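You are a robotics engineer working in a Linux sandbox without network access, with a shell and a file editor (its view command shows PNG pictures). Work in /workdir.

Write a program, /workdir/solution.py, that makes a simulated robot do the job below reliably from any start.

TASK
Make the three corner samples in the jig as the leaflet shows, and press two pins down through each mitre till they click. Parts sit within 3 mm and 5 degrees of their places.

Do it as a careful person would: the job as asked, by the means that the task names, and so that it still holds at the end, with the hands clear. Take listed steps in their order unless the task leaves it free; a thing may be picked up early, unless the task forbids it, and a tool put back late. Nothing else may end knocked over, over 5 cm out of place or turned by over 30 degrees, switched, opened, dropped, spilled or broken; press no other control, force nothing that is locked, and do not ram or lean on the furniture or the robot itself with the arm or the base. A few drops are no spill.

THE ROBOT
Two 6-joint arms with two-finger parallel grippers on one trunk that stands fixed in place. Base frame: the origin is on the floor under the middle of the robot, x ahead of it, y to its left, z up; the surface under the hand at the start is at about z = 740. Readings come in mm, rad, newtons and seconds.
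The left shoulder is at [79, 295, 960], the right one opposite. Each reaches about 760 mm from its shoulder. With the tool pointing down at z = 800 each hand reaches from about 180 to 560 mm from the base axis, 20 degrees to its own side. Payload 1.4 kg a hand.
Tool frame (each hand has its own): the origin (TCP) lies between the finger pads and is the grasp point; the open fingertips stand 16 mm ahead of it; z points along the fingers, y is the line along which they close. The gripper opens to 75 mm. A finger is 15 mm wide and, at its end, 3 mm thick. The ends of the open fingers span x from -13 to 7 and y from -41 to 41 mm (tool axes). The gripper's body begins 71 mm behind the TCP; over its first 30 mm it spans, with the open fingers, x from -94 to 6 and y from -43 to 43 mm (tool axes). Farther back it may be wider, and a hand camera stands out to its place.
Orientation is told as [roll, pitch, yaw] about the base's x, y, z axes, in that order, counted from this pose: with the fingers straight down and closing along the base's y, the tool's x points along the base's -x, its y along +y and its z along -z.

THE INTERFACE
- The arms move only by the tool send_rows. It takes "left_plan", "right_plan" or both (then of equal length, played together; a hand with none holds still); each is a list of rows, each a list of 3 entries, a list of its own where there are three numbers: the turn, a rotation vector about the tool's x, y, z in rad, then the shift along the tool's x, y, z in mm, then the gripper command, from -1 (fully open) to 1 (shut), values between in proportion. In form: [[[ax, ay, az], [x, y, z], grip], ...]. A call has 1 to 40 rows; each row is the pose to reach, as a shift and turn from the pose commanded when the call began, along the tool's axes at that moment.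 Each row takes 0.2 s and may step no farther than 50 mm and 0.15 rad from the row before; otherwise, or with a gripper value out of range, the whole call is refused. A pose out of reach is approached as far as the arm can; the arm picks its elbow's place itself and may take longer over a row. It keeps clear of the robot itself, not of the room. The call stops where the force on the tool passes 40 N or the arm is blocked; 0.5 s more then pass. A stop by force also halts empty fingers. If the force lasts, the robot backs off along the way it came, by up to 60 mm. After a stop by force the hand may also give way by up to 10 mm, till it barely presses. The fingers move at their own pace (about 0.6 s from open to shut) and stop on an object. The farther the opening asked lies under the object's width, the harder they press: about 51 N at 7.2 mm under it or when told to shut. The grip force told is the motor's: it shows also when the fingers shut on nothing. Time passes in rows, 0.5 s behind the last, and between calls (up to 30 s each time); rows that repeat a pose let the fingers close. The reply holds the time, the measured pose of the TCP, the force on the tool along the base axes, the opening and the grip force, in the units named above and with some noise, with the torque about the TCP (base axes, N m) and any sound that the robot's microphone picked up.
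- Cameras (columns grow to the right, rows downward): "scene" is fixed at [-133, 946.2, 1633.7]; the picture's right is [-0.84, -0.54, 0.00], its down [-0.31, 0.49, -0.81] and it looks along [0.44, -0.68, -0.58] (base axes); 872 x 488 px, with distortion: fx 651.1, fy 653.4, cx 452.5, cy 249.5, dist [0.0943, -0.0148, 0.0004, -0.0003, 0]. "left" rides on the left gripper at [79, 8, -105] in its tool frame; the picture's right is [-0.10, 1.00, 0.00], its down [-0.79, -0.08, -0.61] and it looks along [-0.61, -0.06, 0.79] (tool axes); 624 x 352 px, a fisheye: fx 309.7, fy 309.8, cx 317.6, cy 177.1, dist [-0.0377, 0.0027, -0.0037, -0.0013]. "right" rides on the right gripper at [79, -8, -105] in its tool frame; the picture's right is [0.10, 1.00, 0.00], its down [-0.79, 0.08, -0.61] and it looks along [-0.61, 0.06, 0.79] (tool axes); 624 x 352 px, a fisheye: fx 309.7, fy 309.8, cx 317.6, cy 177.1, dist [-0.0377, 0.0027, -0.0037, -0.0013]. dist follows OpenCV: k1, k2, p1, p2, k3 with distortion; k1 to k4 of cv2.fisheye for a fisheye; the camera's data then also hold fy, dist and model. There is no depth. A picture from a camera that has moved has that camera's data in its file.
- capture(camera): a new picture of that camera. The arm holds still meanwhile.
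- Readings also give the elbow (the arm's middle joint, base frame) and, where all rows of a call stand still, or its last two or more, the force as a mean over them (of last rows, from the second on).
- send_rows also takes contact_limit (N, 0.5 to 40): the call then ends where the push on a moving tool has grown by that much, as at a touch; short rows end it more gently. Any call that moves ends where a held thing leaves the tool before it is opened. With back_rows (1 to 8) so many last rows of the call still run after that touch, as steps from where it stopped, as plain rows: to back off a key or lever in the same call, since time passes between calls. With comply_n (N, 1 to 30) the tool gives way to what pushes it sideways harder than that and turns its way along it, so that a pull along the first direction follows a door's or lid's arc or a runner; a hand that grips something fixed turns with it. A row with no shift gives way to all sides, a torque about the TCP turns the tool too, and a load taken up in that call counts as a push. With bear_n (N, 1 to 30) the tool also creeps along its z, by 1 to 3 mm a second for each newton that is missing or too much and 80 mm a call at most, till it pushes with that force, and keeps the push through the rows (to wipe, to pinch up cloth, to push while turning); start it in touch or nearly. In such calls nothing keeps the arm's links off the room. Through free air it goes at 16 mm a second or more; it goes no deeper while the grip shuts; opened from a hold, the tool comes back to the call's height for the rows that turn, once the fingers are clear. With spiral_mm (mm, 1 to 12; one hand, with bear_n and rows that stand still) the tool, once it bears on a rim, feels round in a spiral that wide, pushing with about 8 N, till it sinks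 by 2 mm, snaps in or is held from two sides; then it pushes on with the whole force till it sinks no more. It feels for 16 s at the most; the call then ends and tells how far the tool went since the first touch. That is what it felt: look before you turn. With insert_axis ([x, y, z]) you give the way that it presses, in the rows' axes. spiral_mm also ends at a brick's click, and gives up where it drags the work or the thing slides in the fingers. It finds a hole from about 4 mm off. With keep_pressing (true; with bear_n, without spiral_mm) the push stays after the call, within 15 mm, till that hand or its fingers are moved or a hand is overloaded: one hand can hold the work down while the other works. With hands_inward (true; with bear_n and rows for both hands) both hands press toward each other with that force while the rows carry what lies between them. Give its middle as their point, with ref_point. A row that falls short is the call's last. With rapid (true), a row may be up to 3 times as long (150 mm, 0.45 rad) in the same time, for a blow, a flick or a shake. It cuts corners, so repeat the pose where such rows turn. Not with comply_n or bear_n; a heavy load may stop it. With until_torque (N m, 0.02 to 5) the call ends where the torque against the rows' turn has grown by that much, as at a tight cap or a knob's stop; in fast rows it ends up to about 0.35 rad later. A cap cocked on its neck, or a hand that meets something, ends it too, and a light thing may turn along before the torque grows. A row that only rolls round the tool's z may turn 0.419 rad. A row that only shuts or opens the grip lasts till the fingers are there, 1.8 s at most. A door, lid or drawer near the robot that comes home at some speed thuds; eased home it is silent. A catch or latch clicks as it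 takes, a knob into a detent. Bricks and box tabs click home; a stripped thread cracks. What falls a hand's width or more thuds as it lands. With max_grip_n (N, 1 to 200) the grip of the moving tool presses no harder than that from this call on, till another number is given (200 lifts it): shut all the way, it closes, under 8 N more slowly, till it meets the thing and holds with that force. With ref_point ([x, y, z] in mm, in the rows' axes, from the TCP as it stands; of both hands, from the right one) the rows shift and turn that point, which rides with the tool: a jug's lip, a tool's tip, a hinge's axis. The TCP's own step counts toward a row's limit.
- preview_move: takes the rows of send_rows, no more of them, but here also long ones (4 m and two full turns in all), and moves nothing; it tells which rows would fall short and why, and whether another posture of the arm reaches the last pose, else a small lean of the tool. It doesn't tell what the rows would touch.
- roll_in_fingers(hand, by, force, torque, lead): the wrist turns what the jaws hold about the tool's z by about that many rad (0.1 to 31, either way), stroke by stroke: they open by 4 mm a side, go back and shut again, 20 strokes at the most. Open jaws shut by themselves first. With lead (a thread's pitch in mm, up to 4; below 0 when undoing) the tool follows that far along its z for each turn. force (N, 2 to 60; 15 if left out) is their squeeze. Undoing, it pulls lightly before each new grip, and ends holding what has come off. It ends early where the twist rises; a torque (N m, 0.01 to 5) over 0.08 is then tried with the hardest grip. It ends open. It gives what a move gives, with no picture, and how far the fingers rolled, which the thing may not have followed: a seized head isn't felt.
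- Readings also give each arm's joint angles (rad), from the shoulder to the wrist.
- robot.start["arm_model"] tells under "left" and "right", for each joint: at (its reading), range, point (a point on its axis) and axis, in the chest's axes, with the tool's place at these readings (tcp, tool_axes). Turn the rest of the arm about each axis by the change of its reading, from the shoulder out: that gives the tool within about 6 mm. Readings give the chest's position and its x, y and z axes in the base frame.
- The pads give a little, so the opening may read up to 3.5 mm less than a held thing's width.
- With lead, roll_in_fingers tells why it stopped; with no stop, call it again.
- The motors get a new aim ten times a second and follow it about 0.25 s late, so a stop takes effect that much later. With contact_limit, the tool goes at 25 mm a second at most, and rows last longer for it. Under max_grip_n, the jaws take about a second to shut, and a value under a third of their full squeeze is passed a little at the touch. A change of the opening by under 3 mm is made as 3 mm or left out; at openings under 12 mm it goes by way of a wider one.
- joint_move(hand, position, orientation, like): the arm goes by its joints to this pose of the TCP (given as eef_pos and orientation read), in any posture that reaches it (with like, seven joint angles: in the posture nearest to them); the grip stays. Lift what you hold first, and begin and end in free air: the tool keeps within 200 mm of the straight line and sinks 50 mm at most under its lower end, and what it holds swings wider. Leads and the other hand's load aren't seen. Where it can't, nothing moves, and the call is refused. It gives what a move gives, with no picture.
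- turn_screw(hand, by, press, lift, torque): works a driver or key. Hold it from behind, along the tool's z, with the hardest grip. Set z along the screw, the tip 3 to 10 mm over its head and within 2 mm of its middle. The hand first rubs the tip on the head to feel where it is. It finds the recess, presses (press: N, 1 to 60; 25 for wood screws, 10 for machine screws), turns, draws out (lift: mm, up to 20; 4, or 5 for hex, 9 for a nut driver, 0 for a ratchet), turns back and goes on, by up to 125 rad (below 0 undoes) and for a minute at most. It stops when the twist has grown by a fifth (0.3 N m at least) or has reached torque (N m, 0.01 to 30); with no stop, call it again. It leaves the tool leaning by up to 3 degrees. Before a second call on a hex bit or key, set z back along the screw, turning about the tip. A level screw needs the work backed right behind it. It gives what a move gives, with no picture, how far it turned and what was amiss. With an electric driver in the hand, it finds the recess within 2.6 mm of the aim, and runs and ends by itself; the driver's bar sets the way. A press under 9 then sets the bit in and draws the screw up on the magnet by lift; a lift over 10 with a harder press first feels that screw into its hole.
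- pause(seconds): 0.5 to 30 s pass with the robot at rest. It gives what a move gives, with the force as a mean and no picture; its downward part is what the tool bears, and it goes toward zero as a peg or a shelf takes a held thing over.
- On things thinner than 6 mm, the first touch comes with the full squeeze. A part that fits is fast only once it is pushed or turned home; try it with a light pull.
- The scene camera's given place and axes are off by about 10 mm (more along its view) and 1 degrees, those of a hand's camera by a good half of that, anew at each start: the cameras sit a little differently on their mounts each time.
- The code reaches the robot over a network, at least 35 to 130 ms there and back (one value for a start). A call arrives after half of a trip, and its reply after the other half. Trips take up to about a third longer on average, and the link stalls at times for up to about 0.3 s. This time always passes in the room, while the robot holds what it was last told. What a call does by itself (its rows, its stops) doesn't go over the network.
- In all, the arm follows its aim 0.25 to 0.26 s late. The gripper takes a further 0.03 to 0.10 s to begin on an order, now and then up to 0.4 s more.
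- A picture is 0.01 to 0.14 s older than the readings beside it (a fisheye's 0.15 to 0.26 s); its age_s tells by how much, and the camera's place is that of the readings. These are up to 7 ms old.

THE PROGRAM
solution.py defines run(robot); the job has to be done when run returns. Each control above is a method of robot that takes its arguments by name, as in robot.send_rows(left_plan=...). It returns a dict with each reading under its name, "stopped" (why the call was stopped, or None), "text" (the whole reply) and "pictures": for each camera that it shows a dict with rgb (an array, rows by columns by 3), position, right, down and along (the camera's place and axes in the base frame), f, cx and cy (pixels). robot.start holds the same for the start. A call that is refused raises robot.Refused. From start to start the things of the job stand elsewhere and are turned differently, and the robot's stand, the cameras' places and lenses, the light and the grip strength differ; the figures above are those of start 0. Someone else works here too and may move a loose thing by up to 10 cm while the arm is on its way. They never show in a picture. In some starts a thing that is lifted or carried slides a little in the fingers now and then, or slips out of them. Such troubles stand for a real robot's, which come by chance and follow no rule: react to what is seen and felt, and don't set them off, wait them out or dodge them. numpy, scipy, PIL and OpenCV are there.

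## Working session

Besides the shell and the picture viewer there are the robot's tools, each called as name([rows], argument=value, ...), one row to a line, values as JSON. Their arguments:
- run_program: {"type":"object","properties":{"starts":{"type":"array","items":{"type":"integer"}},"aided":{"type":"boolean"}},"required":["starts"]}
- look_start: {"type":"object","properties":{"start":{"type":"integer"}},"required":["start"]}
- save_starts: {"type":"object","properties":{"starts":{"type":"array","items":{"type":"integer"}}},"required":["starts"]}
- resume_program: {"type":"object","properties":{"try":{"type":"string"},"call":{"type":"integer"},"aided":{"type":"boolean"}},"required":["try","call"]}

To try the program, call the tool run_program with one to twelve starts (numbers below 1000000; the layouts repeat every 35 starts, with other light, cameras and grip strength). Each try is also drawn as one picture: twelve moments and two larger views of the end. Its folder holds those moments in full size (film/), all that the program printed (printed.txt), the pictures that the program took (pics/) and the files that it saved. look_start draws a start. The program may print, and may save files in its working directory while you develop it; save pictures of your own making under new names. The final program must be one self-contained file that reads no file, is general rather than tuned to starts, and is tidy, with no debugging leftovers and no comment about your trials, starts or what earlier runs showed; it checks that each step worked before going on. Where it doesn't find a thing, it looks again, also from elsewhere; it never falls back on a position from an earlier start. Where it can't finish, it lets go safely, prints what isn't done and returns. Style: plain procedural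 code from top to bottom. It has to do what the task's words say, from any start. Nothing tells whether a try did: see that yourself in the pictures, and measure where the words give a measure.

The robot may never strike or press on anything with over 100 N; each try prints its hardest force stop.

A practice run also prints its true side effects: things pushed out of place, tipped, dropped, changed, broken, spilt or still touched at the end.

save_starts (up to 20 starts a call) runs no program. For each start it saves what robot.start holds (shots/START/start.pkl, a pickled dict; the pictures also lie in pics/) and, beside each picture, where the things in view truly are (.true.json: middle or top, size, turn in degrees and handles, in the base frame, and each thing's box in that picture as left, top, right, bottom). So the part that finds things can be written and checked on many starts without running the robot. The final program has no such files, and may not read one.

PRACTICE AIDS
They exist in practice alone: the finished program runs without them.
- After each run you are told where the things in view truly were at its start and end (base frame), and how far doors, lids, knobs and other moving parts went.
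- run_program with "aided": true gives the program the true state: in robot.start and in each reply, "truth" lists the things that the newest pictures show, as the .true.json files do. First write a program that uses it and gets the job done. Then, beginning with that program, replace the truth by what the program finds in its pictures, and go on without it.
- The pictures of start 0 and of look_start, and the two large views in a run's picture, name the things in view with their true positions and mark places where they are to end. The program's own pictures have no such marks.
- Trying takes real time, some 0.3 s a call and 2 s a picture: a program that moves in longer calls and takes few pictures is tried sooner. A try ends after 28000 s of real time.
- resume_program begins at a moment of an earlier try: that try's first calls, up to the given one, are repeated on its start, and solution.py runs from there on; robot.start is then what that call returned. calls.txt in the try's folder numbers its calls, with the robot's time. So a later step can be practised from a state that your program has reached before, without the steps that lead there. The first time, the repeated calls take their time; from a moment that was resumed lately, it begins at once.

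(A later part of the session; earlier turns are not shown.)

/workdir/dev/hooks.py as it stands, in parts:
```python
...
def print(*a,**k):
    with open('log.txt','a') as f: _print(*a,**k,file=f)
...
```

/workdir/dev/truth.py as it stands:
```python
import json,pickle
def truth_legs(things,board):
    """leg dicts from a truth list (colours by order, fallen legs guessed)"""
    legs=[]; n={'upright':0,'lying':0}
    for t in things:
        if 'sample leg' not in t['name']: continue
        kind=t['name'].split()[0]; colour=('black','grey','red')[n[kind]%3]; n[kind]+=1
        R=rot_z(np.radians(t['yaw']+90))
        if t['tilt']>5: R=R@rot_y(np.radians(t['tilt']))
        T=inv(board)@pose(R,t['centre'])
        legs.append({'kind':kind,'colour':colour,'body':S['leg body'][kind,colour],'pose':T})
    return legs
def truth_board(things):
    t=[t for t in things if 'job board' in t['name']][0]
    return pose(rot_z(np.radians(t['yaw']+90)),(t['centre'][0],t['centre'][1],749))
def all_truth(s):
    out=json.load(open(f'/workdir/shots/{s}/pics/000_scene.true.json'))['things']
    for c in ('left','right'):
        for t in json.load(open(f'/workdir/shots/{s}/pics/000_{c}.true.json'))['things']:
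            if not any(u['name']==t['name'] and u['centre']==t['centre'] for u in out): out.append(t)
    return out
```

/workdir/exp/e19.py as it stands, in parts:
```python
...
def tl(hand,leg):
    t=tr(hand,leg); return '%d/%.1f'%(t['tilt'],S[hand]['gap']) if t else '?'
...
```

```bash
cd /workdir; cat pl.py; sed -n 1,110p src/i_loose.py; cat dev/hooks.py
```

```text
# pl.py run.. : compact pin log; one line a pin
import sys,re,glob
V='-v' in sys.argv
for run in [a for a in sys.argv[1:] if a[0]!='-']:
  for d in sorted(glob.glob('/workdir/runs/'+run+'*')):
    L=open(d+'/log.txt').read().split('\n'); on=False; out=d[-12:]
    for l in L:
        l=re.sub(r' +',' ',re.sub(r'\[ +','[',l)).strip().replace(' ]',']')
        if l.startswith('pin '): on=True; out+='\n'+re.sub(r"array|[()',]",'',l)
        if not on: continue
        w=l.split(' '); l=re.sub(r'(\.\d)\d+',r'\1',l)
        tr=l.split('|')[1].strip() if '|' in l else ''
        vs=re.findall(r'\[([^\]]*)\]',l); z=vs and vs[0].split()[-1]
        if V:
            if w[0]=='take': out+=' take'+l[l.index('['):]
            elif w[0]=='tip': out+='\n  tip'+w[1]+l[l.index('['):]
            elif w[0]=='aimed': out+=' aim'+w[1]+'['+vs[0]+']'
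            elif w[0]=='dip': out=re.sub(r' dip\d+\[[^\]]*\] ?(\[[^\]]*\] t\d+ ?)*$','',out)+' dip'+w[1]+'['+vs[0]+'] '+tr
            elif w[0]=='sink': out=re.sub(r' sink[^\n]*$','',out)+' sink'+w[1]+'['+vs[0]+'] '+tr
            elif w[0]=='push': out+=' %s:%s'%(w[1],z)
            elif w[0] in('after','pressed'): out+=' '+l
        else:
            if w[0]=='tip': out+=' /'
            elif w[0]=='aimed': out+='a'+w[1]
            elif w[0]=='dip': out=re.sub(r' d[-.\d]+$','',out)+' d'+z
            elif w[0]=='sink': out=re.sub(r' s\d+:[-.\d]+$','',out)+' s%s:%s'%(w[1],z)
            elif w[0]=='push': out=re.sub(r' p\d+:[-.\d]+$','',out)+' p%s:%s'%(w[1],z)
            elif w[0]=='after': out+=' |'
            elif w[0]=='pressed': out+=' '+w[2][0]
        if w[0] in('STOP','PIN','REFUSED'): out+=' '+l[:24]
    print(out)


# ---------------------------------------------------------------- finding a pin that has fallen

ALONG_PIN = np.r_[np.linspace(1, PIN_LENGTH - 2, 12), -5, -3, PIN_LENGTH + 2, PIN_LENGTH + 4]  # on it, then beyond its ends


def shifted(image, step):
    return cv2.warpAffine(image, np.c_[np.eye(2), step], image.shape[1::-1], borderMode=cv2.BORDER_REPLICATE)


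def mark_streaks(picture):
    """Adds maps to a located picture: how far the known scene is, and for eight directions how much a thin line
    stands out at each pixel, with how much that tells."""
    uv = grid(np.arange(0, 352, 2.0), np.arange(0, 624, 2.0))[:, ::-1]
    rays, pins = pixel_rays(picture, uv), [(S['pin body'], shift(top)) for top in S['pins'] if top is not None]
    distance, _, material, normal = cast(seen_from(picture['pose'], world_items() + pins) + picture['own'], rays)
    distance = np.minimum(distance, 2000)
    free = in_frame(picture, uv) & (material != MATERIAL['hand']) & (material != MATERIAL['unknown'])
    free, plain, distance, face = [np.kron(a.reshape(176, 312), np.ones((2, 2))).astype(np.float32) for a in (
        free, material <= MATERIAL['green'], distance, (normal * rays).sum(1) * distance + 1000 * material)]
    edgeless = np.where(cv2.morphologyEx(face, cv2.MORPH_GRADIENT, np.ones((4, 4))) < 0.1, 1, 0.15)
    plain, streaks = cv2.erode(plain, np.ones((5, 5))), []
    for c, s in zip(np.cos(np.arange(8) * np.pi / 8), np.sin(np.arange(8) * np.pi / 8)):
        middle = sum(shifted(picture['soft'], (t * c, t * s)) for t in range(-2, 3)) / 5 + 10
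        left, right = shifted(middle, (-3 * s, 3 * c)), shifted(middle, (3 * s, -3 * c))
        share = ((middle - left) * (right - left)).sum(2) / (((right - left) ** 2).sum(2) + 1)
        ground = np.log(np.maximum(left + np.clip(share, -0.1, 1.1)[..., None] * (right - left), 5))
        change = np.log(middle) - ground
        greyer = -(change * unit(ground - ground.mean(2, keepdims=True))).sum(2)
        streak = np.hypot(np.maximum(greyer, 0), change.mean(2) * (0.1 + 0.4 * plain))
        tells = edgeless / (1 + (norm(np.log(left / right)) / 0.25) ** 2)
        streaks.append(np.dstack([tells * np.tanh(np.maximum(streak - 0.008, 0) / 0.05), tells]))
    picture['distance'] = cv2.erode(distance, np.ones((3, 3))) * cv2.erode(free, np.ones((7, 7)))
    picture['streaks'] = (255 * np.vstack(streaks)).round().astype(np.uint8)


def pin_shows(pictures, heads, shanks):
    """How well the pictures show a pin with each of these heads and directions, from 0 to 1."""
    sums = np.zeros((len(heads), len(ALONG_PIN), 2)) + (0, 75)
    for picture in pictures:
        P = apply(inv(picture['pose']), heads[:, None] + ALONG_PIN[:, None] * shanks[:, None])
        uv = project(picture, P)
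        way = uv[:, 11] - uv[:, 0]
        direction = np.round(np.arctan2(way[:, 1], way[:, 0]) * 8 / np.pi) % 8
        weight = in_frame(picture, uv) * (norm(P) < sample(picture['distance'], uv) + 4) * np.minimum(norm(way) / 25, 1.7)[:, None] ** 2
        sums += weight[..., None] * sample(picture['streaks'], uv + direction[:, None, None] * (0, 352))
    shown = sums[..., 0] / sums[..., 1]
    return shown[:, :12].mean(1) - 0.3 * shown[:, 12:].mean(1)


def fit_pin(pictures, heads, shanks, reach):
    """Breeds a pin's head and direction from these seeds till the pictures show it best."""
    world, random = obstacles(), np.random.default_rng(0)
    near = ((world['high'] > heads[0] - 45) & (world['low'] < heads[0] + 45)).all(1)
    for spread in np.geomspace(reach, 0.2, 14):
        room = depths(world['planes'][near], np.vstack([heads + t * shanks for t in (0, 12, PIN_LENGTH)])).min(1, initial=9).reshape(3, -1)
        misfit = np.minimum(np.abs(room - 1.2), 5).min(0) + np.maximum(0.5 - room, 0).sum(0) + np.minimum(room[[0, 2]] - 2, 5).clip(0).sum(0) / 4
        shows = pin_shows(pictures, heads, shanks) - 0.03 * misfit
        order = np.argsort(-shows)
        best, parents = {'head': heads[order[0]], 'shank': shanks[order[0]], 'shows': shows[order[0]]}, np.resize(order[:20], 400)
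        steps = random.normal(size=(2, 400, 3)) * spread * (random.random((400, 3)) < 0.7) * (np.arange(400) >= 20)[:, None]
        ends = heads[parents] + steps[0], heads[parents] + PIN_LENGTH * shanks[parents] + 0.7 * steps.sum(0)
        shanks = unit(ends[1] - ends[0])
        heads = (ends[0] + ends[1] - PIN_LENGTH * shanks) / 2
    return best


def seek_pin(pictures, place, reach):
    """The likeliest pins in the pictures within reach of a place, the best first."""
    seeds, shanks, random = [], [], np.random.default_rng(0)
    for picture in pictures:
        if 'streaks' not in picture:
            mark_streaks(picture)
        streaks = picture['streaks'][..., 0].reshape(8, 352, 624) / 255
        strength = gaussian_filter(streaks.max(0), 2) * (picture['distance'] > 0)
        v, u = np.nonzero((strength == cv2.dilate(strength, np.ones((5, 5)))) & (strength > 0.1))
        angle, eye = streaks[:, v, u].argmax(0) * np.pi / 8, picture['pose'][:3, 3]
        ray, next_ray = [pixel_rays(picture, np.c_[u + t * np.cos(angle), v + t * np.sin(angle)]) @ picture['pose'][:3, :3].T for t in (0, 1)]
        spots = eye + ray * (picture['distance'][v, u, None] - 1)
        use = np.argsort(-strength[v, u] * (norm((spots - place)[:, :2]) < reach))[:150]
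        seeds.append(spots[use])
        shanks.append(unit(np.cross(np.cross(ray, next_ray), UP))[use])
    seeds, shanks = np.repeat(np.vstack(seeds), 24, 0), np.repeat(np.vstack(shanks), 24, 0)
    shanks = unit(shanks + random.normal(size=seeds.shape) * 0.15)
    heads = seeds + random.normal(size=seeds.shape) * 0.7 - shanks * random.uniform(4, 21, (len(seeds), 1))
    shows, fits = pin_shows(pictures, heads, shanks) - (norm((seeds - place)[:, :2]) > reach), []
    for _ in range(6):
        near = norm(seeds - seeds[shows.argmax()]) < 14
        fits.append(fit_pin(pictures, heads[near], shanks[near], 3))
        shows[near] = -1
    return sorted(fits, key=lambda fit: -fit['shows'])


def head_shows(picture, found):
    """How much wider than its shank a found pin looks, each half mm from 6 mm before its head to 6 mm beyond its tip."""
    view = inv(picture['pose'])
    P = apply(view, found['head'] + np.arange(-6, PIN_LENGTH + 6.1, 0.5)[:, None] * found['shank'])
    across = np.cross(unit(P), view[:3, :3] @ found['shank'])
    uv = project(picture, P[:, None] + np.array([-3.8, -1.5, 1.5, 3.8])[:, None] * unit(across)[:, None])
    logs = np.log(sample(picture['soft'], uv) + 10)
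    wide = np.tanh(np.c_[norm(logs[:, 0] - logs[:, 1]), norm(logs[:, 3] - logs[:, 2])] / 0.3)
    bulge = np.sqrt(np.maximum(wide - 0.5 * np.roll(wide, 7, 0) - 0.5 * np.roll(wide, -7, 0), 0).prod(1))
    shown = (in_frame(picture, uv) & (norm(P)[:, None] < sample(picture['distance'], uv) + 6)).all(1)
    return bulge * shown * norm(across) * (180 / norm(P)) ** 3


def refit_pin(pictures, found, ends):
    """Fits a found pin anew with the latest pictures, and sets its head at that one of these ends where it looks widest."""
    for picture in pictures:
import pickle,time,sys
cv2.setNumThreads(1)
np.set_printoptions(precision=2,suppress=True,linewidth=200)
DEV=dict(n=0)
_locate=locate
def locate(hand,picture,strained=False):
    t=time.process_time(); e=tool_now(hand); p=_locate(hand,picture,strained); DEV['n']+=1; DEV['T']=p['tool']; x=offset(p['tool'],e)
    d={k:v for k,v in p.items() if k not in('soft','own')}; a=S[hand]
    pickle.dump(dict(pic=d,hand=hand,tag=DEV.get('tag',''),gap=a['gap'],mount=a['mount'],q=a['q'],holds=a['holds'] and (a['holds'].get('kind'),a['holds'].get('colour')),grasp=a.get('grasp'),board=S['board'],jig=S['jig'],
        legs=[(l['kind'],l['colour'],l['pose']) for l in S['legs']],truth=DEV.get('truth')),open('c%03d.pkl'%DEV['n'],'wb'))
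    if DEV.get('v',1): print('  pic',DEV['n'],hand[0],'%.2f %d'%(p['fit']['score'],p['fit']['due']),x[:3],x[3:]*1e3,'%.1fs'%(time.process_time()-t))
    return p
def capture(camera):
    r=listen(S['robot'].capture(camera=camera)); DEV['truth']=r.get('truth'); dev_board(DEV['truth'])
    if S['reply']['clock']>DEV.get('cap',1e9): raise TimeoutError
    return prepared(r['pictures'][camera])
def deg(T): return Rotation.from_matrix(T[:3,:3]).as_euler('xyz',degrees=True)
def go(hand,T,step=35):
    q=joints_for(hand,T); ok=follow(hand,between(hand,S[hand]['q'],q,step))
    if not ok: print('GO',S['reply']['stopped'],S['reply']['text'][:200])
def extra(): return ' | '.join(l for l in S['reply']['text'].split('\n') if not l.startswith(('left_','right_','chest','clock','left joints','right joints')))
_print=print
def print(*a,**k):
    with open('log.txt','a') as f: _print(*a,**k,file=f)
def resumed(robot,path):
    S.clear(); S.update(pickle.load(open('/workdir/runs/'+path+'/S.pkl','rb'))); S['robot']=robot; S['reply']=robot.start; build_models()
    for l in S['legs']: l['body']=S['leg body'][l['kind'],l['colour']]
def save_state():
    pickle.dump({k:v for k,v in S.items() if k not in('robot','reply')},open('S.pkl','wb'))
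def pin_truth(name):
    if not DEV.get('aided'): return ''
    h=np.array([JIG_X,STATION_Y[name[0]]+HOLES_Y[name[1]],SAMPLE_TOP]); ps=[(apply(DEV['B'],t['centre'])-h+(0,0,12.5),t['tilt']) for t in DEV['truth'] or [] if t['name']=='corner pin']
    ps=[p for p in ps if norm(p[0][:2])<6]
    return '| '+' '.join('%s t%d'%(p.round(1),t) for p,t in ps)
note=print
def mm(x): return np.round(x*[1,1,1,1e3,1e3,1e3],1)
def describe(leg,m):
    T=tools_at(m['from'],m['grasp']); G=tools_at(m['to'],m['grasp'])
    return '%s n%d c%.1f w%.0f skew%.1f from %s %s to %s %s %s'%(m['hand'],m['moves'],m['cost'],m['width'],m['from']['cost'],T[:3,3].round(),T[:3,2],G[:3,3].round(),G[:3,2],'seat%.1f'%m['to']['cost'] if 'seat' in m['to'] else 'rest')
exec(open('/workdir/dev/truth.py').read())
def peek(hand):
    if DEV.get('aided'): DEV['truth']=S['robot'].capture(camera=hand).get('truth')
def legtruth(hand,leg=None):
    if not DEV.get('aided'): return ''
    if hand: peek(hand)
    leg=DEV['leg']=leg or S[hand]['holds'] or DEV['leg']; B=DEV['B']; at=held_pose(hand)[:3,3] if leg['pose'] is None else leg['pose'][:3,3]
    ts=[t for t in DEV['truth'] if leg['kind'] in t['name']]
    if not ts: return 'unseen'
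    t=min(ts,key=lambda t:norm(apply(B,t['centre'])-at)); j=[u for u in DEV['truth'] if 'jig' in u['name']]
    return '| true %s y%d t%d %s'%((apply(B,t['centre'])-seat(leg)[:3,3]-(-.4,0,.5)).round().astype(int),t['yaw']+90,t['tilt'],' '.join('JIG %s %d'%((apply(B,u['centre'])-(60,0,49)).round().astype(int),u['tilt']) for u in j if u['tilt'] or norm(apply(B,u['centre'])[:2]-(60,0))>1.5))
def start_dev(robot):
    DEV['v']=0; dev_board(robot.start.get('truth'))
def dev_board(th):
    if th and 'B' not in DEV and any('board' in t['name'] for t in th): DEV.update(aided=True,B=inv(truth_board(th)))
_send=send; DEV['sends']=[]
def send(hand,aims,**k):
    a=S[hand]; before=(a['aim'].copy(),a['q'].copy()); ok=_send(hand,aims,**k)
    DEV['sends'].append((hand,sys._getframe(1).f_code.co_name,len(aims),*before,a['aim'].copy(),a['q'].copy(),DEV['n'],DEV.get('tag'),a['force'])); return ok
def save_sends(): pickle.dump(DEV['sends'],open('sends.pkl','wb'))

DEV['hole']=('red',0)
def loose_truth(found=None,tool=None,pin=None):
    if not DEV.get('aided'): return ''
    at=found['head']+12.5*found['shank'] if found else apply(tool,(pin['head']+pin['tip'])/2) if pin else DEV['T'][:3,3]
    ts=[(apply(DEV['B'],t['centre']),t) for t in DEV['truth'] or [] if t['name']=='corner pin']
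    if not ts: return '| unseen'
    c,t=min(ts,key=lambda x:norm(x[0]-at)); way=found['shank'] if found else tool[:3,:3]@unit(pin['tip']-pin['head']) if pin else UP
    return '| true %s t%d d %s along %.1f est t%.0f'%(c.round(1),t['tilt'],(at-c).round(1),(at-c)@way,np.degrees(np.arccos(-way[2])))
```

```bash
cd /workdir; python pl.py 044_start383 044_start366 044_start362 | cut -c1-900
```

```text
044_start383
pin red 0 right [0.4  0.25 0.09] t 478 /a3 d-7.0 s8:10.1 p12:6.4 |a2 d7.8 Fa1 d7.7 Fa1 d7.7 p12:1.8 T
pin grey 0 left [0.5  -0.41 -0.54] t 593 /a5 d-4.7 s6:10.7 p12:6.5 |a3 d7.0 p8:2.6 T
pin black 0 left [0.3  -0.27 -0.32] t 696 /a2 d-2.5 s3:20.5 /a2 d-8.2 s23:16.6 /a2 d-2.9 s3:23.8 /a5 d-2.6 s3:23.7 /a2 d-2.7 s3:23.7 /a1 d-2.7 s3:23.5 /a5 d-2.9 s3:23.2 /a1 d-3.2 s3:22.2 /a2 d-4.4 s3:21.6 /a1 d-4.3 s0:6.2 /a2 d-4.3 s7:8.6 p8:7.0 |a5 d3.9 p24:1.9 Fa2 d2.1 p4:0.5 Fa1 d0.8 Fa2 d2.7 p4:0.5 Fa5 d1.8 p4:0.4 Fa2 d2.1 p4:0.5 Fa2 d1.4 p4:0.4 Fa2 d1.3 p4:0.6 F
pin red 1 right [0.4  0.16 0.07] t 1231 /a1 d-6.1 s23:15.2 /a6 d-3.4 s3:21.3 /a3 d-4.4 s8:12.2 p4:6.7 |a1 d3.4 p24:0.5 Fa4 d1.3 p24:0.5 Fa1 d1.2 p20:0.2 Fa1 d1.3 p24:0.6 Fa1 d1.5 p16:0.5 Fa3 d1.4 p20:0.5 Fa1 d1.5 p24:0.6 Fa2 d1.3 p24:0.4 F
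pin grey 1 left [0.5  -0.47 -0.55] t 1604 /a5 d-6.9 s8:10.8 p12:7.2 |a1 d7.8 p8:2.0 T
pin black 1 left [0.4  -0.34 -0.34] t 1699 /a1 d-5.0 s0:8.3 /a2 d-8.5 s0:7.8 /a4 d-0.1 /a1 d0.1 /a4 d0.0 /a9 d-6.5 s3:10.3 p12:5.7 |a2 d6.5 p8:2.7 T
044_start366
pin red 0 right [0.7  0.38 0.52] t 664 /a2 d-0.2 /a1 d-6.0 s3:10.2 p12:6.9 |a3 d7.8 Fa2 d7.7 p8:3.2 T
pin grey 0 left [0.5  -0.15 -0.32] t 796 /a2 d-3.8 s3:20.8 /aX /a7 d-4.0 s23:18.1 /aX /a3 d-6.7 s23:15.2 /a5 d-5.5 s0:6.0 /aX /a6 d-10.2 /a4 d-5.3 s0:6.0 /a3 d-7.4 s1:5.9 /a2 d-6.6 s0:6.0 /a6 d-8.4 s0:6.1 /a5 d-8.4 s0:6.9 /a3 d-6.8 s0:7.0
pin black 0 left [0.4  -0.28 -0.09] t 1469 /a8 d-0.5 /a6 d-0.6 /a5 d-0.2 /a1 d-5.1 s4:13.3 p16:6.0 |a9 d6.3 p8:3.1 T
pin red 1 right [0.6  0.31 0.51] t 1707 /a8 d-7.1 s17:10.5 p16:6.8 |a2 d7.8 p8:1.9 T
pin grey 1 left [0.5  -0.22 -0.33] t 1846 /a3 d0.1 /a9 d-0.9 /a4 d-0.4 /a5 d-0.5 /a1 d-7. s3:12.8 p16:7.5 |a3 d9.2 Fa1 d9.2 Fa6 d9.1 p12:0.7 T
pin black 1 left [0.4  -0.07 -0.11] t 2138
044_start362
pin red 0 right [0.6  0.28 0.43] t 817 /a2 d-6.5 s6:10.5 p12:7.3 |a1 d8.6 Fa2 d8.6 Fa1 d8.6 Fa1 d8.5 Fa1 d8.6 Fa1 d3.8 Fa2 d8.4 Fa2 d5.4 F
pin grey 0 left [0.7  -0.23 -0.4] t 986 /a3 d0.0 /a4 d0.0 /a2 d-6.0 s4:10.8 p12:7.1 |a3 d3.9 Fa3 d8.3 p8:2.2 T
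pin black 0 left [0.5  -0.38 -0.2] t 1175 /a4 d-4.0 s3:10.1 p12:6.6 |a3 d7.9 p12:1.9 T
pin red 1 right [0.6  0.2  0.42] t 1267 /a2 d-6.0 s3:10.4 p16:7.3 |a2 d8.6 Fa1 d8.5 Fa1 d8.5 Fa3 d4.5 Fa3 d7.7 p20:1.2 T
pin grey 1 left [0.7  -0.29 -0.41] t 1428 /a4 d-5.0 s7:13.4 p16:6.4 |a3 d7.7 Fa1 d5.3 Fa4 d3.4 Fa5 d7.8 p8:2.2 T
pin black 1 left [0.5  -0.16 -0.21] t 1609 /a4 d0.2 /a2 d0.0 /a7 d-0.0 /a2 d-0.5 /a4 d-0.4 /a2 d-6.3 s3:10.2 p12:7.3 |a2 d2.6 Fa2 d2.9 Fa2 d9.6 Fa6 d9.7 p12:2. T
```

```bash
cd /workdir; sed -n 285,354p src/i_loose.py; awk '/^pin/{n++} n==3' runs/044_start383/log.txt | sed -E 's/ +/ /g' | cut -c1-170 | head -120
```

```text
            break
        push = push + 1 if step and side * (before - lean) < 0.06 and side * lean > 0.1 else 0.6 * push
    across = (pin['tip'] - pin['head'])[1] / 2
    lean *= 1.8 if side * lean < 0 else 1  # past upright it turns about the strip's edge
    way = np.array([-np.sin(lean), 0, -np.cos(lean)]) @ tool[:3, :3] * (1, 0, 1)
    pin['tip'] = pin['head'] + (0, across, 0) + np.sqrt(PIN_LENGTH ** 2 - across ** 2) * unit(way)
    note('   swung', DEV['n'], loose_truth(None, tool, pin))
    ease(hand)
    slide_to(hand, shift((4 * side, 0, 20)) @ tool_now(hand), 5)


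def recover_pin(hand, place, y, pitch):
    """Finds a pin that was lost over a place and takes it up by its head. Gives it in the tool's frame, or None."""
    moved = missed = False
    for _ in range(8):
        found = find_pin(hand, place)
        grip = found and plan_pin_grip(hand, found, -5 if moved else 6 * (missed or not found['sure']))
        note('  fallen', found and (found['head'], found['shank']), grip and (grip['along'], grip['pad'], grip['turn'][:, 2], grip['turn'][:, 1]))
        if grip is None:
            return None
        park(OTHER[hand])
        pin, moved = grip_fallen_pin(hand, found, grip), grip['along'] > 1
        if moved:
            move_to(hand, shift(20 * UP) @ grip['open place'])
            look(hand)
            slide_to(hand, grip['open place'], 5)
            set_gap(hand, 12.0)
            slide_to(hand, shift(20 * UP) @ tool_now(hand))
        elif holds_pin(hand):
            stand_pin(hand, pin, y, pitch)
            if holds_pin(hand):
                loosen_tip(pin, 2, 0.7)
                return pin
        place, missed = apply(tool_at(hand, S[hand]['shut at']), HEAD_IN_HAND), not moved
    return None


def retake_pin(hand, name, y, yaw, pitch):
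    """Takes up the pin that the hand has just lost, be it in its hole or fallen. Gives it in the tool's frame, or None."""
    place = apply(tool_at(hand, S[hand]['shut at']), HEAD_IN_HAND)
    note('  PIN LOST', place, extra())
    in_hole = norm(place - S['holes'][name] - 15 * UP) < 20 and take_pin(hand, S['holes'][name] + 16 * UP, yaw, pitch, (0,))
    return in_hole or recover_pin(hand, place, y, pitch)


def set_pin(k, name):
    """Brings a pin from the strip through a hole. Tells whether it clicked home."""
    plan = plan_pin(k, name)
    note('pin', name, plan and (plan[0], np.round(plan[1:], 2)), 't %.0f' % S['reply']['clock'], DEV.update(hole=name) or '')
    if plan is None:
        return False
    hand, pitch, pick_yaw, yaw = plan
    park(OTHER[hand])
    y, taken, unseen = PIN_PLACES[k][1], tool_pose(UP, pick_yaw, pitch)[:3, :3], 0
    pin, S['pins'][k], S['clicked'] = take_pin(hand, S['pins'][k], pick_yaw, pitch, (0, 1, 2)), None, False
    for aside in PIN_SEARCH:
        pin = pin if pin and holds_pin(hand) else retake_pin(hand, name, y, yaw, pitch)
        if not pin:
            return False
        unseen = 0 if inspect_pin(hand, pin, taken, y) else unseen + 1
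        if unseen > 3 and holds_pin(hand):
            lay_down_pin(hand, pin, taken, y)
            unseen = 0
        if holds_pin(hand):
            R = upright_turn(hand, pin, name, yaw, pitch)
            if enter_hole(hand, pin, name, R, rot_z(yaw) @ (*aside, 0)):
                return drive_pin(hand, pin, name, R, yaw, pitch)
    if holds_pin(hand):
        lay_down_pin(hand, pin, taken, y)
    return False
pin ('black', 0) ('left', array([ 0.3 , -0.27, -0.32])) t 696 
 take 100.0 gap 2.5 [ 0.78 -0.68 10.81]
 tip 148 [-5.48 0.76] 13
 hole 149 [ 0.01 -0.18] 0.29 [ 0.01 -0.15]
 aimed 2 151 [ 0.35 -0.01] | [-1.4 2. 27. ] t5
 dip 152 [-1.52 0.39 -1.94] [-1.7 1.2 0.8] | [-3.4 2. 24. ] t19
 dip 153 [-0.42 -0.08 -2.51] [-2.9 0.1 1.2] | [-3.4 2. 23. ] t22
 sink 0 [-1.85 1.5 22.55] [-0.4 1.1 1. ] | [-3.4 2. 24. ] t22
 sink 1 [-1.67 1.2 22.27] [-0.4 0.5 3.1] | [-2.4 2. 23. ] t23
 sink 2 [ 2.28 -0.09 20.55] [-0.3 -0.8 2.8] | [-0.4 1. 23. ] t32
 sink 3 [ 1.89 -0.14 20.52] [ 1.6 -1.1 1.6] | [-1.4 1. 23. ] t32
 tip 160 [11.99 -2.84] 22
 hole 161 [0.25 0.05] 0.30 [ 0.22 -0.11]
 hole 163 [ 0.11 -0.04] 0.28 [ 0.31 -0.14]
 aimed 2 163 [-0.27 -0.18] | [ 2.6 -2. 32. ] t14
 dip 164 [ 0.34 0.2 -2.43] [ 0.3 -0.2 0.6] | [ 1.6 -2. 25. ] t15
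 dip 165 [-0.51 0.71 -8.2 ] [-1.1 0.6 0.2] | [ 1.6 -1. 19. ] t15
 sink 0 [ 0.03 0.11 17.37] [ 2.1 -0.4 1.8] | [ 1.6 0. 18. ] t13
 sink 1 [-0.08 0.12 17.38] [-1.2 0.2 0.7] | [ 1.6 0. 18. ] t13
 sink 2 [ 0.96 -0.03 17.28] [-3.2 1. 2.1] | [ 2.6 -1. 17. ] t14
 sink 3 [ 0.9 0.16 17.25] [ 1.9 -1.4 3.3] | [ 2.6 0. 17. ] t14
 sink 4 [ 0.89 0.07 17.2 ] [-1.5 1.4 2.6] | [ 2.6 0. 17. ] t14
 sink 5 [ 1.18 -0. 17.19] [-0.7 0. 4. ] | [ 2.6 0. 17. ] t15
 sink 6 [ 0.58 0.16 17.08] [ 1.1 -0.5 2.3] | [ 2.6 0. 17. ] t13
 sink 7 [ 0.6 0.02 17.07] [-2.3 1.2 1.9] | [ 2.6 0. 17. ] t14
 sink 8 [ 1.1 -0.13 17.05] [-2.5 0.2 4.2] | [ 2.6 0. 17. ] t15
 sink 9 [ 0.37 0.17 17.01] [0.4 0.5 2.3] | [ 1.6 0. 17. ] t14
 sink 10 [ 0.85 -0.12 16.94] [-2.8 1.8 3.7] | [ 2.6 -1. 17. ] t14
 sink 11 [ 1.19 -0.18 16.94] [-2.8 0.3 3.1] | [ 2.6 0. 17. ] t15
 sink 12 [ 0.6 0.04 16.94] [ 2.5 -0.5 1.7] | [ 2.6 0. 17. ] t14
 sink 13 [ 0.3 -0.24 16.89] [-1.2 1.1 4.1] | [ 1.6 -1. 17. ] t14
 sink 14 [ 1.41 -0.12 16.85] [-0.8 -0.5 3.4] | [ 2.6 0. 17. ] t15
 sink 15 [ 0.57 0.21 16.85] [ 2.1 -0.4 2.5] | [ 2.6 0. 17. ] t14
 sink 16 [ 0.79 -0.1 16.82] [-2. 1. 3.1] | [ 2.6 0. 17. ] t15
 sink 17 [ 0.91 -0.04 16.8 ] [-1.2 -0.8 3.5] | [ 2.6 0. 17. ] t15
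 sink 18 [ 0.16 0.18 16.76] [ 2.2 -0.6 1.8] | [ 1.6 0. 17. ] t14
 sink 19 [ 0.25 -0.17 16.66] [-1.4 1.1 3.4] | [ 1.6 -1. 17. ] t14
 sink 20 [ 1.18 -0.11 16.68] [-2. 0.6 3.9] | [ 2.6 0. 17. ] t15
 sink 21 [ 0.77 0.06 16.64] [ 2.2 -1.2 2.9] | [ 2.6 0. 17. ] t14
 sink 22 [ 0.48 -0.25 16.63] [-3.2 1.7 4.2] | [ 2.6 -1. 17. ] t15
 sink 23 [ 1.42 -0.02 16.61] [-2.8 0. 3.6] | [ 2.6 0. 17. ] t15
 tip 192 [-0.01 1.06] 18
 hole 193 [-0.21 0.59] 0.26 [0.13 0.36]
 hole 195 [-0.35 0.08] 0.29 [-0.17 0.42]
 aimed 2 195 [-0.47 0.2 ] | [ 1.6 -1. 32. ] t16
 dip 196 [-0.52 0.09 -1.99] [ 0.6 -0.7 0.5] | [ 0.6 -1. 25. ] t17
 dip 197 [-0.95 0.31 -2.84] [ 0. -0.3 1. ] | [ 0.6 0. 24. ] t17
 dip 198 [-0.86 0.34 -2.91] [ 1.5 -0.4 1.3] | [ 0.6 0. 24. ] t17
 sink 0 [-0.42 -0.27 23.99] [ 1.6 -0.7 1.1] | [ 0.6 0. 24. ] t15
 sink 1 [-0.4 -0.24 23.97] [ 0.1 -0.4 2.1] | [ 0.6 0. 24. ] t15
 sink 2 [ 0.57 -0.47 23.87] [-2.49 1.08 1.91] | [ 1.6 0. 24. ] t16
 sink 3 [ 0.46 -0.28 23.87] [ 0.7 -0.8 0.6] | [ 1.6 0. 24. ] t16
 tip 205 [-0.42 0.14] 20
 hole 206 [ 0.83 -0.61] 0.28 [ 0.53 -0.09]
 hole 207 [-0.08 0.03] 0.31 [ 0.46 -0.07]
 hole 208 [-0.06 0.07] 0.29 [ 0.41 -0.01]
 hole 209 [ 0.04 -0.08] 0.33 [ 0.44 -0.08]
 hole 210 [ 0.09 -0.06] 0.28 [ 0.52 -0.13]
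 hole 211 [0.05 0.03] 0.32 [ 0.56 -0.11]
 aimed 5 211 [ 0.13 -0.17] | [ 3.6 -1. 32. ] t17
 dip 212 [-0.04 0.14 -2.22] [-0.8 0.9 0.9] | [ 1.6 -1. 25. ] t18
 dip 213 [-0.07 0.36 -2.65] [0.7 0. 1.9] | [ 1.6 0. 25. ] t18
 sink 0 [ 0.03 0.21 23.77] [ 2. -0.2 2.6] | [ 1.6 0. 24. ] t17
 sink 1 [-0.05 0.11 23.8 ] [-1.1 1.1 0.6] | [ 1.6 0. 24. ] t17
 sink 2 [ 0.23 0.01 23.72] [-1.07 0.41 2.56] | [ 1.6 0. 24. ] t17
 sink 3 [-0.02 0.18 23.77] [ 2.3 -1.1 1. ] | [ 1.6 0. 24. ] t17
 tip 220 [ 0.69 -0.04] 17
 hole 221 [-0.17 -0. ] 0.28 [ 0.42 -0.11]
 hole 222 [-0.14 0.08] 0.29 [ 0.3 -0.04]
 hole 223 [0.32 0.07] 0.29 [0.57 0.02]
 aimed 2 223 [-0.32 0.19] | [ 3.6 -1. 34. ] t17
 dip 224 [ 0.38 1.06 -2.51] [0.6 0.4 1.2] | [ 1.6 0. 25. ] t18
 dip 225 [ 0.3 1.15 -2.7 ] [0.3 0.8 0.8] | [ 1.6 0. 25. ] t18
 sink 0 [-0.03 0.62 23.66] [ 2.2 -0.7 1.4] | [ 1.6 1. 24. ] t17
 sink 1 [ 0.28 0.6 23.61] [-0.5 1. 2.7] | [ 1.6 1. 24. ] t17
 sink 2 [ 0.82 0.55 23.68] [-1.8 0.2 2.1] | [ 2.6 1. 24. ] t17
 sink 3 [ 0.7 0.78 23.71] [ 2.3 -2.4 1.3] | [ 2.6 1. 24. ] t17
 tip 232 [-1.29 0.05] 17
 hole 233 [-0.17 -0.07] 0.32 [ 0.43 -0.03]
 aimed 1 234 [ 0.14 -0.34] | [ 0.6 -1. 30. ] t20
 dip 235 [-1.48 -0.47 -2.52] [-1. 0.1 -1. ] | [-0.4 -1. 25. ] t21
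 dip 236 [-1.23 -0.36 -2.72] [-0.9 -0.2 1.3] | [-0.4 -1. 25. ] t21
 sink 0 [-0.97 -0.38 23.49] [ 1.7 -0.4 1.5] | [-0.4 0. 24. ] t20
 sink 1 [-1.18 -0.32 23.51] [-0.6 -0.5 2.5] | [-0.4 0. 24. ] t20
 sink 2 [-0.97 -0.36 23.5 ] [-2.9 1.9 0.9] | [-0.4 0. 24. ] t20
 sink 3 [-1.08 -0.32 23.52] [ 1.9 -1.1 1.7] | [-0.4 0. 24. ] t19
 tip 243 [-0.68 -0.17] 21
 hole 244 [ 0.29 -0.06] 0.29 [ 0.67 -0.08]
 hole 245 [-0.14 -0.03] 0.31 [ 0.55 -0.11]
 hole 248 [ 0.08 -0.16] 0.28 [ 0.62 -0.24]
 hole 249 [-0.02 0.22] 0.30 [ 0.61 -0.05]
 aimed 5 249 [-0.17 0.14] | [ 2.6 -1. 33. ] t23
 dip 250 [-0.56 0.11 -2.82] [-2.5 0.2 1.1] | [ 0.6 -1. 24. ] t24
 dip 251 [-0.55 0.12 -2.93] [-1. 0.4 1.2] | [ 0.6 0. 24. ] t24
 sink 0 [-0.27 -0.06 23.31] [2.3 0.8 2.2] | [ 0.6 0. 24. ] t21
 sink 1 [-0.22 -0.13 23.2 ] [-0.9 0.4 0.8] | [ 0.6 0. 24. ] t22
 sink 2 [ 0.21 -0.12 23.25] [-3.3 1.6 1.6] | [ 0.6 0. 24. ] t22
 sink 3 [ 1.15 1.2 23.24] [ 1.8 -1.5 1.3] | [ 1.6 1. 24. ] t22
 tip 258 [-0.17 0.24] 29
 hole 259 [-0.15 -0.12] 0.33 [ 0.48 -0.15]
 aimed 1 260 [ 0.39 -0.19] | [-1.4 0. 32. ] t24
 dip 261 [-3.15 1.1 -2.63] [-2.2 0.3 0.2] | [-2.4 1. 24. ] t25
 dip 262 [-3.51 1.25 -3.29] [0.4 0.6 1.1] | [-2.4 1. 24. ] t25
 sink 0 [-1.96 0.45 22.26] [ 1.4 -0.1 1. ] | [-2.4 1. 23. ] t27
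 sink 1 [-1.94 0.43 22.24] [-3.7 0.5 0.4] | [-2.4 1. 23. ] t27
 sink 2 [-1.82 0.4 22.2 ] [ 0.93 -0.27 2.78] | [-2.4 1. 23. ] t27
 sink 3 [-1.89 0.5 22.23] [ 1.2 -1.7 0.8] | [-2.4 1. 23. ] t27
 tip 269 [ 3.97 -0.43] 25
 hole 270 [-0.1 -0. ] 0.27 [ 0.4 -0.15]
 aimed 2 272 [ 0.47 -0.05] | [ 0.6 0. 33. ] t22
 dip 273 [-2.11 1.91 -4.43] [0.9 0.6 1. ] | [-1.4 1. 24. ] t24
 sink 0 [ 0.02 0.7 22.18] [ 1.3 -1.1 2.7] | [-0.4 1. 23. ] t25
 sink 1 [ 0.4 0.53 21.97] [-0.1 0.6 2. ] | [ 0.6 1. 23. ] t26
 sink 2 [ 0.39 0.5 21.98] [-1.9 1.1 1.2] | [ 0.6 1. 23. ] t26
 sink 3 [ 0.87 0.54 21.67] [ 2.6 -0.9 1.4] | [ 0.6 1. 23. ] t28
 tip 280 [-2.16 -0.26] 73
 hole 281 [ 0.01 -0.04] 0.31 [ 0.41 -0.19]
 hole 282 [ 0.05 -0.02] 0.31 [ 0.46 -0.2 ]
 aimed 1 282 [-0.13 0.1 ] | [-1.4 -1. 34. ] t33
 dip 283 [-2.39 -0.53 -4.38] [-1.7 1. -0.7] | [-3.4 -1. 22. ] t34
```

```bash
cd /workdir; cat ov.py | head -40; cat dev/off.py; python ov.py 6 5 290,130,345,260 plain 044_start383:148,160,192,220,269,280
```

```text
# ov.py cols scale run[:idx,idx..] ... : pictures (upright) with the believed model drawn on
exec(open('/workdir/dev/off.py').read())
cols=int(sys.argv[1]); sc=float(sys.argv[2]); ims=[]; crop=None; plain=False
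for a in sys.argv[3:]:
    if a=='plain': plain=True; continue
    if a=='lines': plain=False; continue
    if ':' not in a: crop=list(map(int,a.split(','))); continue
    run,idx=a.split(':'); run=os.path.basename(glob.glob('/workdir/runs/'+run+'*')[0]) if '_' in run else run
    for n in map(int,idx.split(',')):
        p=load(run,[n])[0]; d=p['d']
        items=[(S['board body'],EYE),(S['jig body'],EYE)]+[(S['leg body'][k,c],T) for k,c,T in d['legs'] if T is not None]
        if d['holds']: items.append((S['leg body'][d['holds']],p['tool']@d['grasp'])); p['own']=p['own'][:-1]
        im=draw(p,[] if plain else items,sc)[::-1,::-1]
        if crop: im=im[int(crop[1]*sc):int(crop[3]*sc),int(crop[0]*sc):int(crop[2]*sc)]
        im=np.ascontiguousarray(im); cv2.putText(im,'%s %d'%(run[-3:],n),(3,14),0,0.5,(0,255,255),1); ims.append(im)
h=max(i.shape[0] for i in ims); w=max(i.shape[1] for i in ims); M=np.zeros(((len(ims)+cols-1)//cols*h,cols*w,3),np.uint8)
for k,i in enumerate(ims): M[k//cols*h:k//cols*h+i.shape[0],k%cols*w:k%cols*w+i.shape[1]]=i
cv2.imwrite('/workdir/tmp/o.png',M)
import os
os.environ['OMP_NUM_THREADS']=os.environ['OPENBLAS_NUM_THREADS']='1'
import glob,sys,time,pickle,json
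exec(compile(''.join(open(f).read() for f in sorted(glob.glob('/workdir/src/*.py'))),'src','exec')); exec(open('/workdir/dev/truth.py').read())
np.set_printoptions(precision=2,suppress=True,linewidth=200); cv2.setNumThreads(1)
class Fake:
    def __init__(s,n): s.start=pickle.load(open(f'/workdir/shots/{n}/start.pkl','rb'))
def load(run,idx=None):
    """pictures of a run"""
    if 'board body' not in S: build_models()
    S.update(jig=EYE,pins=list(PIN_PLACES),leaflet=shift((215,0,0)),failed=[]); pics=[]
    for f in sorted(glob.glob(f'/workdir/runs/{run}/c[0-9]*.pkl')):
        if idx is not None and int(f[-7:-4]) not in idx: continue
        d=pickle.load(open(f,'rb')); p=prepared(d['pic']); p['own']=seen_from(d['mount'],hand_items(EYE,d['gap'])); p['tag']=d['tag']; p['n']=int(f[-7:-4]); p['d']=d
        if d['holds']: p['own']+=seen_from(d['mount'],[(S['leg body'][d['holds']],d['grasp'])])
        pics.append(p); S['board']=d['board']
    S['legs']=[{'kind':k,'colour':c,'body':S['leg body'][k,c],'pose':None} for k in LEG_AXES for c in LEG_COLOURS]
    return pics
def layout_truth(s):
    th=all_truth(s%35); return truth_legs(th,truth_board(th)),[t for t in th if 'sample leg' in t['name']]
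def draw(p,items,scale=1,colour=(0,255,0)):
    im=cv2.resize((255*(p['rgb'][:,:,::-1]/255.)**0.75).astype(np.uint8),None,fx=scale,fy=scale,interpolation=cv2.INTER_CUBIC)
    its=seen_from(p['pose'],items)
    for b,T in its:
        P=apply(T,b['points']); ok=cast(its+p['own'],unit(P))[0]>norm(P)-0.7
        for u,v in (project(p,P[ok])+0.5)*scale-0.5: cv2.circle(im,(int(round(u)),int(round(v))),0,colour,-1)
    return im
def run_truth(run):
    th=pickle.load(open(f'/workdir/runs/{run}/truth.pkl','rb')); return truth_legs(th,truth_board(th)),[t for t in th if 'sample leg' in t['name']]
DEV=dict(n=0); note=lambda *a,**k: None
def extra(): return ''
def mm(x): return np.round(x*[1,1,1,1e3,1e3,1e3],1)
```

View /workdir/tmp/o.png

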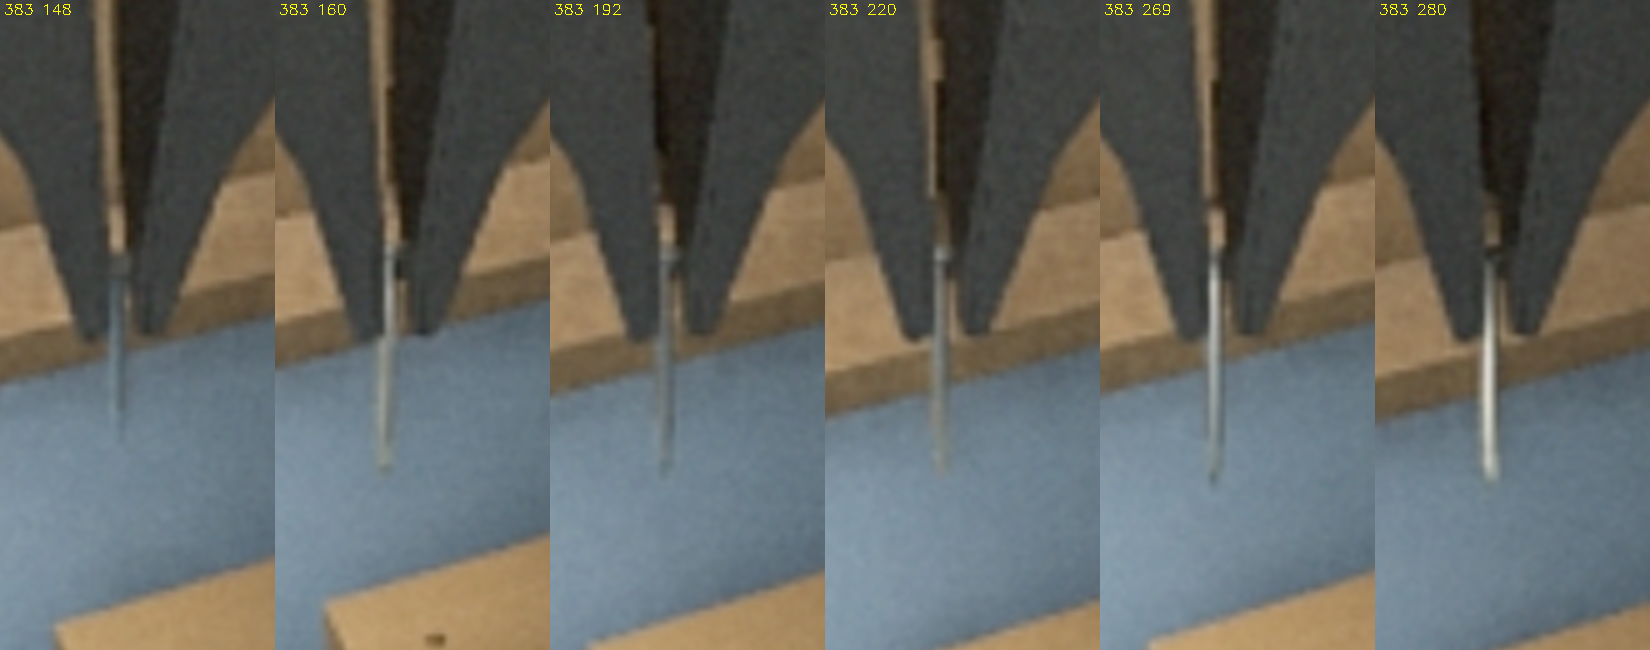

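```bash
cd /workdir; cat > t120.py <<'E'
import sys,re,glob,numpy as np
np.set_printoptions(precision=1,suppress=True,linewidth=200)
def vecs(l): return [np.array(v.split(),float) for v in re.findall(r'\[([-\d.e\s]*)\]',l)]
rows=[]
for run in sys.argv[1:]:
  for d in sorted(glob.glob('/workdir/runs/'+run+'*')):
    try: T=open(d+'/log.txt').read()
    except: continue
    for blk in re.split(r'\npin ',T)[1:]:
        L=blk.split('\n'); pitch=float(re.search(r'array\(\[\s*([-\d.]+)',L[0]).group(1)) if 'array' in L[0] else None
        tips=[i for i,l in enumerate(L) if l.strip().startswith('tip')]
        if not tips or pitch is None: continue
        aim=[i for i,l in enumerate(L) if l.strip().startswith('aimed') and ' X ' not in l]
        if not aim: continue
        t=[i for i in tips if i<aim[0]][-1]; nxt=[i for i in tips if i>aim[0]]
        end=nxt[0] if nxt else len(L); ok=any(l.strip().startswith('after') for l in L[:end])
        if any('Fin' in l or 'FORCED' in l or 'LOST' in l for l in L[:end]): continue
        w=L[t].split(); a=vecs(L[aim[0]]); tl=re.search(r't(\d+)$',L[aim[0]].strip())
        dips=[vecs(l)[0] for l in L[aim[0]:end] if l.strip().startswith('dip')][:1]
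        rows.append((int(w[-1]),d[-12:],w[1],pitch,vecs(L[t])[0],a[1] if len(a)>1 else None,tl and tl.group(1),dips and dips[0],ok,len(tips)))
rows.sort(key=lambda r:r[0])
for lo,hi in((0,15),(15,20),(20,30),(30,45),(45,999)):
    R=[r for r in rows if lo<=r[0]<hi]; print(lo,hi,len(R),'ok %.2f'%np.mean([r[8] for r in R]),'along',np.percentile([r[4][0] for r in R],[5,25,50,75,95]))
for r in rows:
    if not r[8] and r[1][:3]=='044': print(*r)
E
python t120.py 03 04
```

```text
0 15 13 ok 0.46 along [-5.3 -2.8 -1.8  0.8  2.9]
15 20 13 ok 0.77 along [-5.2 -1.7 -0.4 -0.1  0.4]
20 30 51 ok 0.53 along [-3.6 -1.3 -0.4  0.3  1.1]
30 45 85 ok 0.72 along [-2.3 -1.  -0.3  0.1  1. ]
45 999 25 ok 0.60 along [-1.3 -0.7 -0.1  0.5  1.5]
11 044_start351 264 0.5 [ 2.2 -2.1] [ 2.6 -2.  28. ] 5 [ 1.7 -0.5  0.2] False 14
13 044_start383 148 0.3 [-5.5  0.8] [-1.4  2.  27. ] 5 [-1.5  0.4 -1.9] False 11
14 044_start366 337 0.4 [-3.2  0.8] [-1.4  1.  30. ] 5 [-0.3  1.9 -0.6] False 4
17 044_start357 143 0.3 [-6.3  1.7] [-1.4  1.  32. ] 3 [-0.6  1.1 -0.9] False 10
19 044_start352 221 0.3 [-4.5 -2.1] [-2.4  0.  30. ] 6 [ 0.2  0.2 -0.2] False 2
22 044_start364 226 0.7 [-0.1  0.2] None None [ 0.1 -0.  -0.3] False 2
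22 044_start376 136 0.3 [1. 2.] [ 3.6  0.  30. ] 3 [ 1.4 -0.2  0.2] False 2
23 044_start351 101 0.3 [-0.7 -1.5] [ 1.6  0.  30. ] 4 [ 0.6  0.9 -0.1] False 2
28 044_start353 238 0.5 [1.5 3.9] [ 0.6  1.  30. ] 5 [ 0.5 -0.   0.1] False 2
28 044_start383 540 0.4 [-0.  -1.3] [ 2.6 -1.  32. ] 1 [-1.3  0.5 -5.1] False 6
32 044_start365 96 0.1 [-0.2  0.1] [ 1.6  0.  30. ] 2 [ 0.3 -0.4 -0.2] False 2
34 044_start383 360 0.4 [-1.  -0.9] [ 3.6  0.  29. ] 11 [-0.8 -0.3 -6.2] False 3
36 044_start366 448 0.5 [-0.3  0. ] [ 4.6 -2.  27. ] 3 [0.9 0.2 0.2] False 5
37 044_start357 283 0.5 [1.1 0.9] [ 1.6 -1.  31. ] 3 [ 1.3 -0.1 -0. ] False 4
40 044_start362 351 0.5 [-0.   0.9] None None [1.6 0.1 0.4] False 6
41 044_start353 133 0.7 [0.  2.6] [ 2.6 -1.  31. ] 4 [0.9 0.1 0.2] False 3
41 044_start362 170 0.7 [0.1 0.6] None None [ 0.7 -0.8  0.1] False 3
45 044_start366 135 0.5 [-1.2 -0.9] [ 0.6 -1.  33. ] 3 [-0.1  0.4 -1.2] False 14
46 044_start366 98 0.7 [1.5 0.1] [ 1.6  1.  31. ] 3 [-0.1 -0.1 -0.4] False 2
47 044_start376 100 0.3 [0.  1.7] [ 3.6  2.  31. ] 2 [1.6 0.9 0.2] False 2
```

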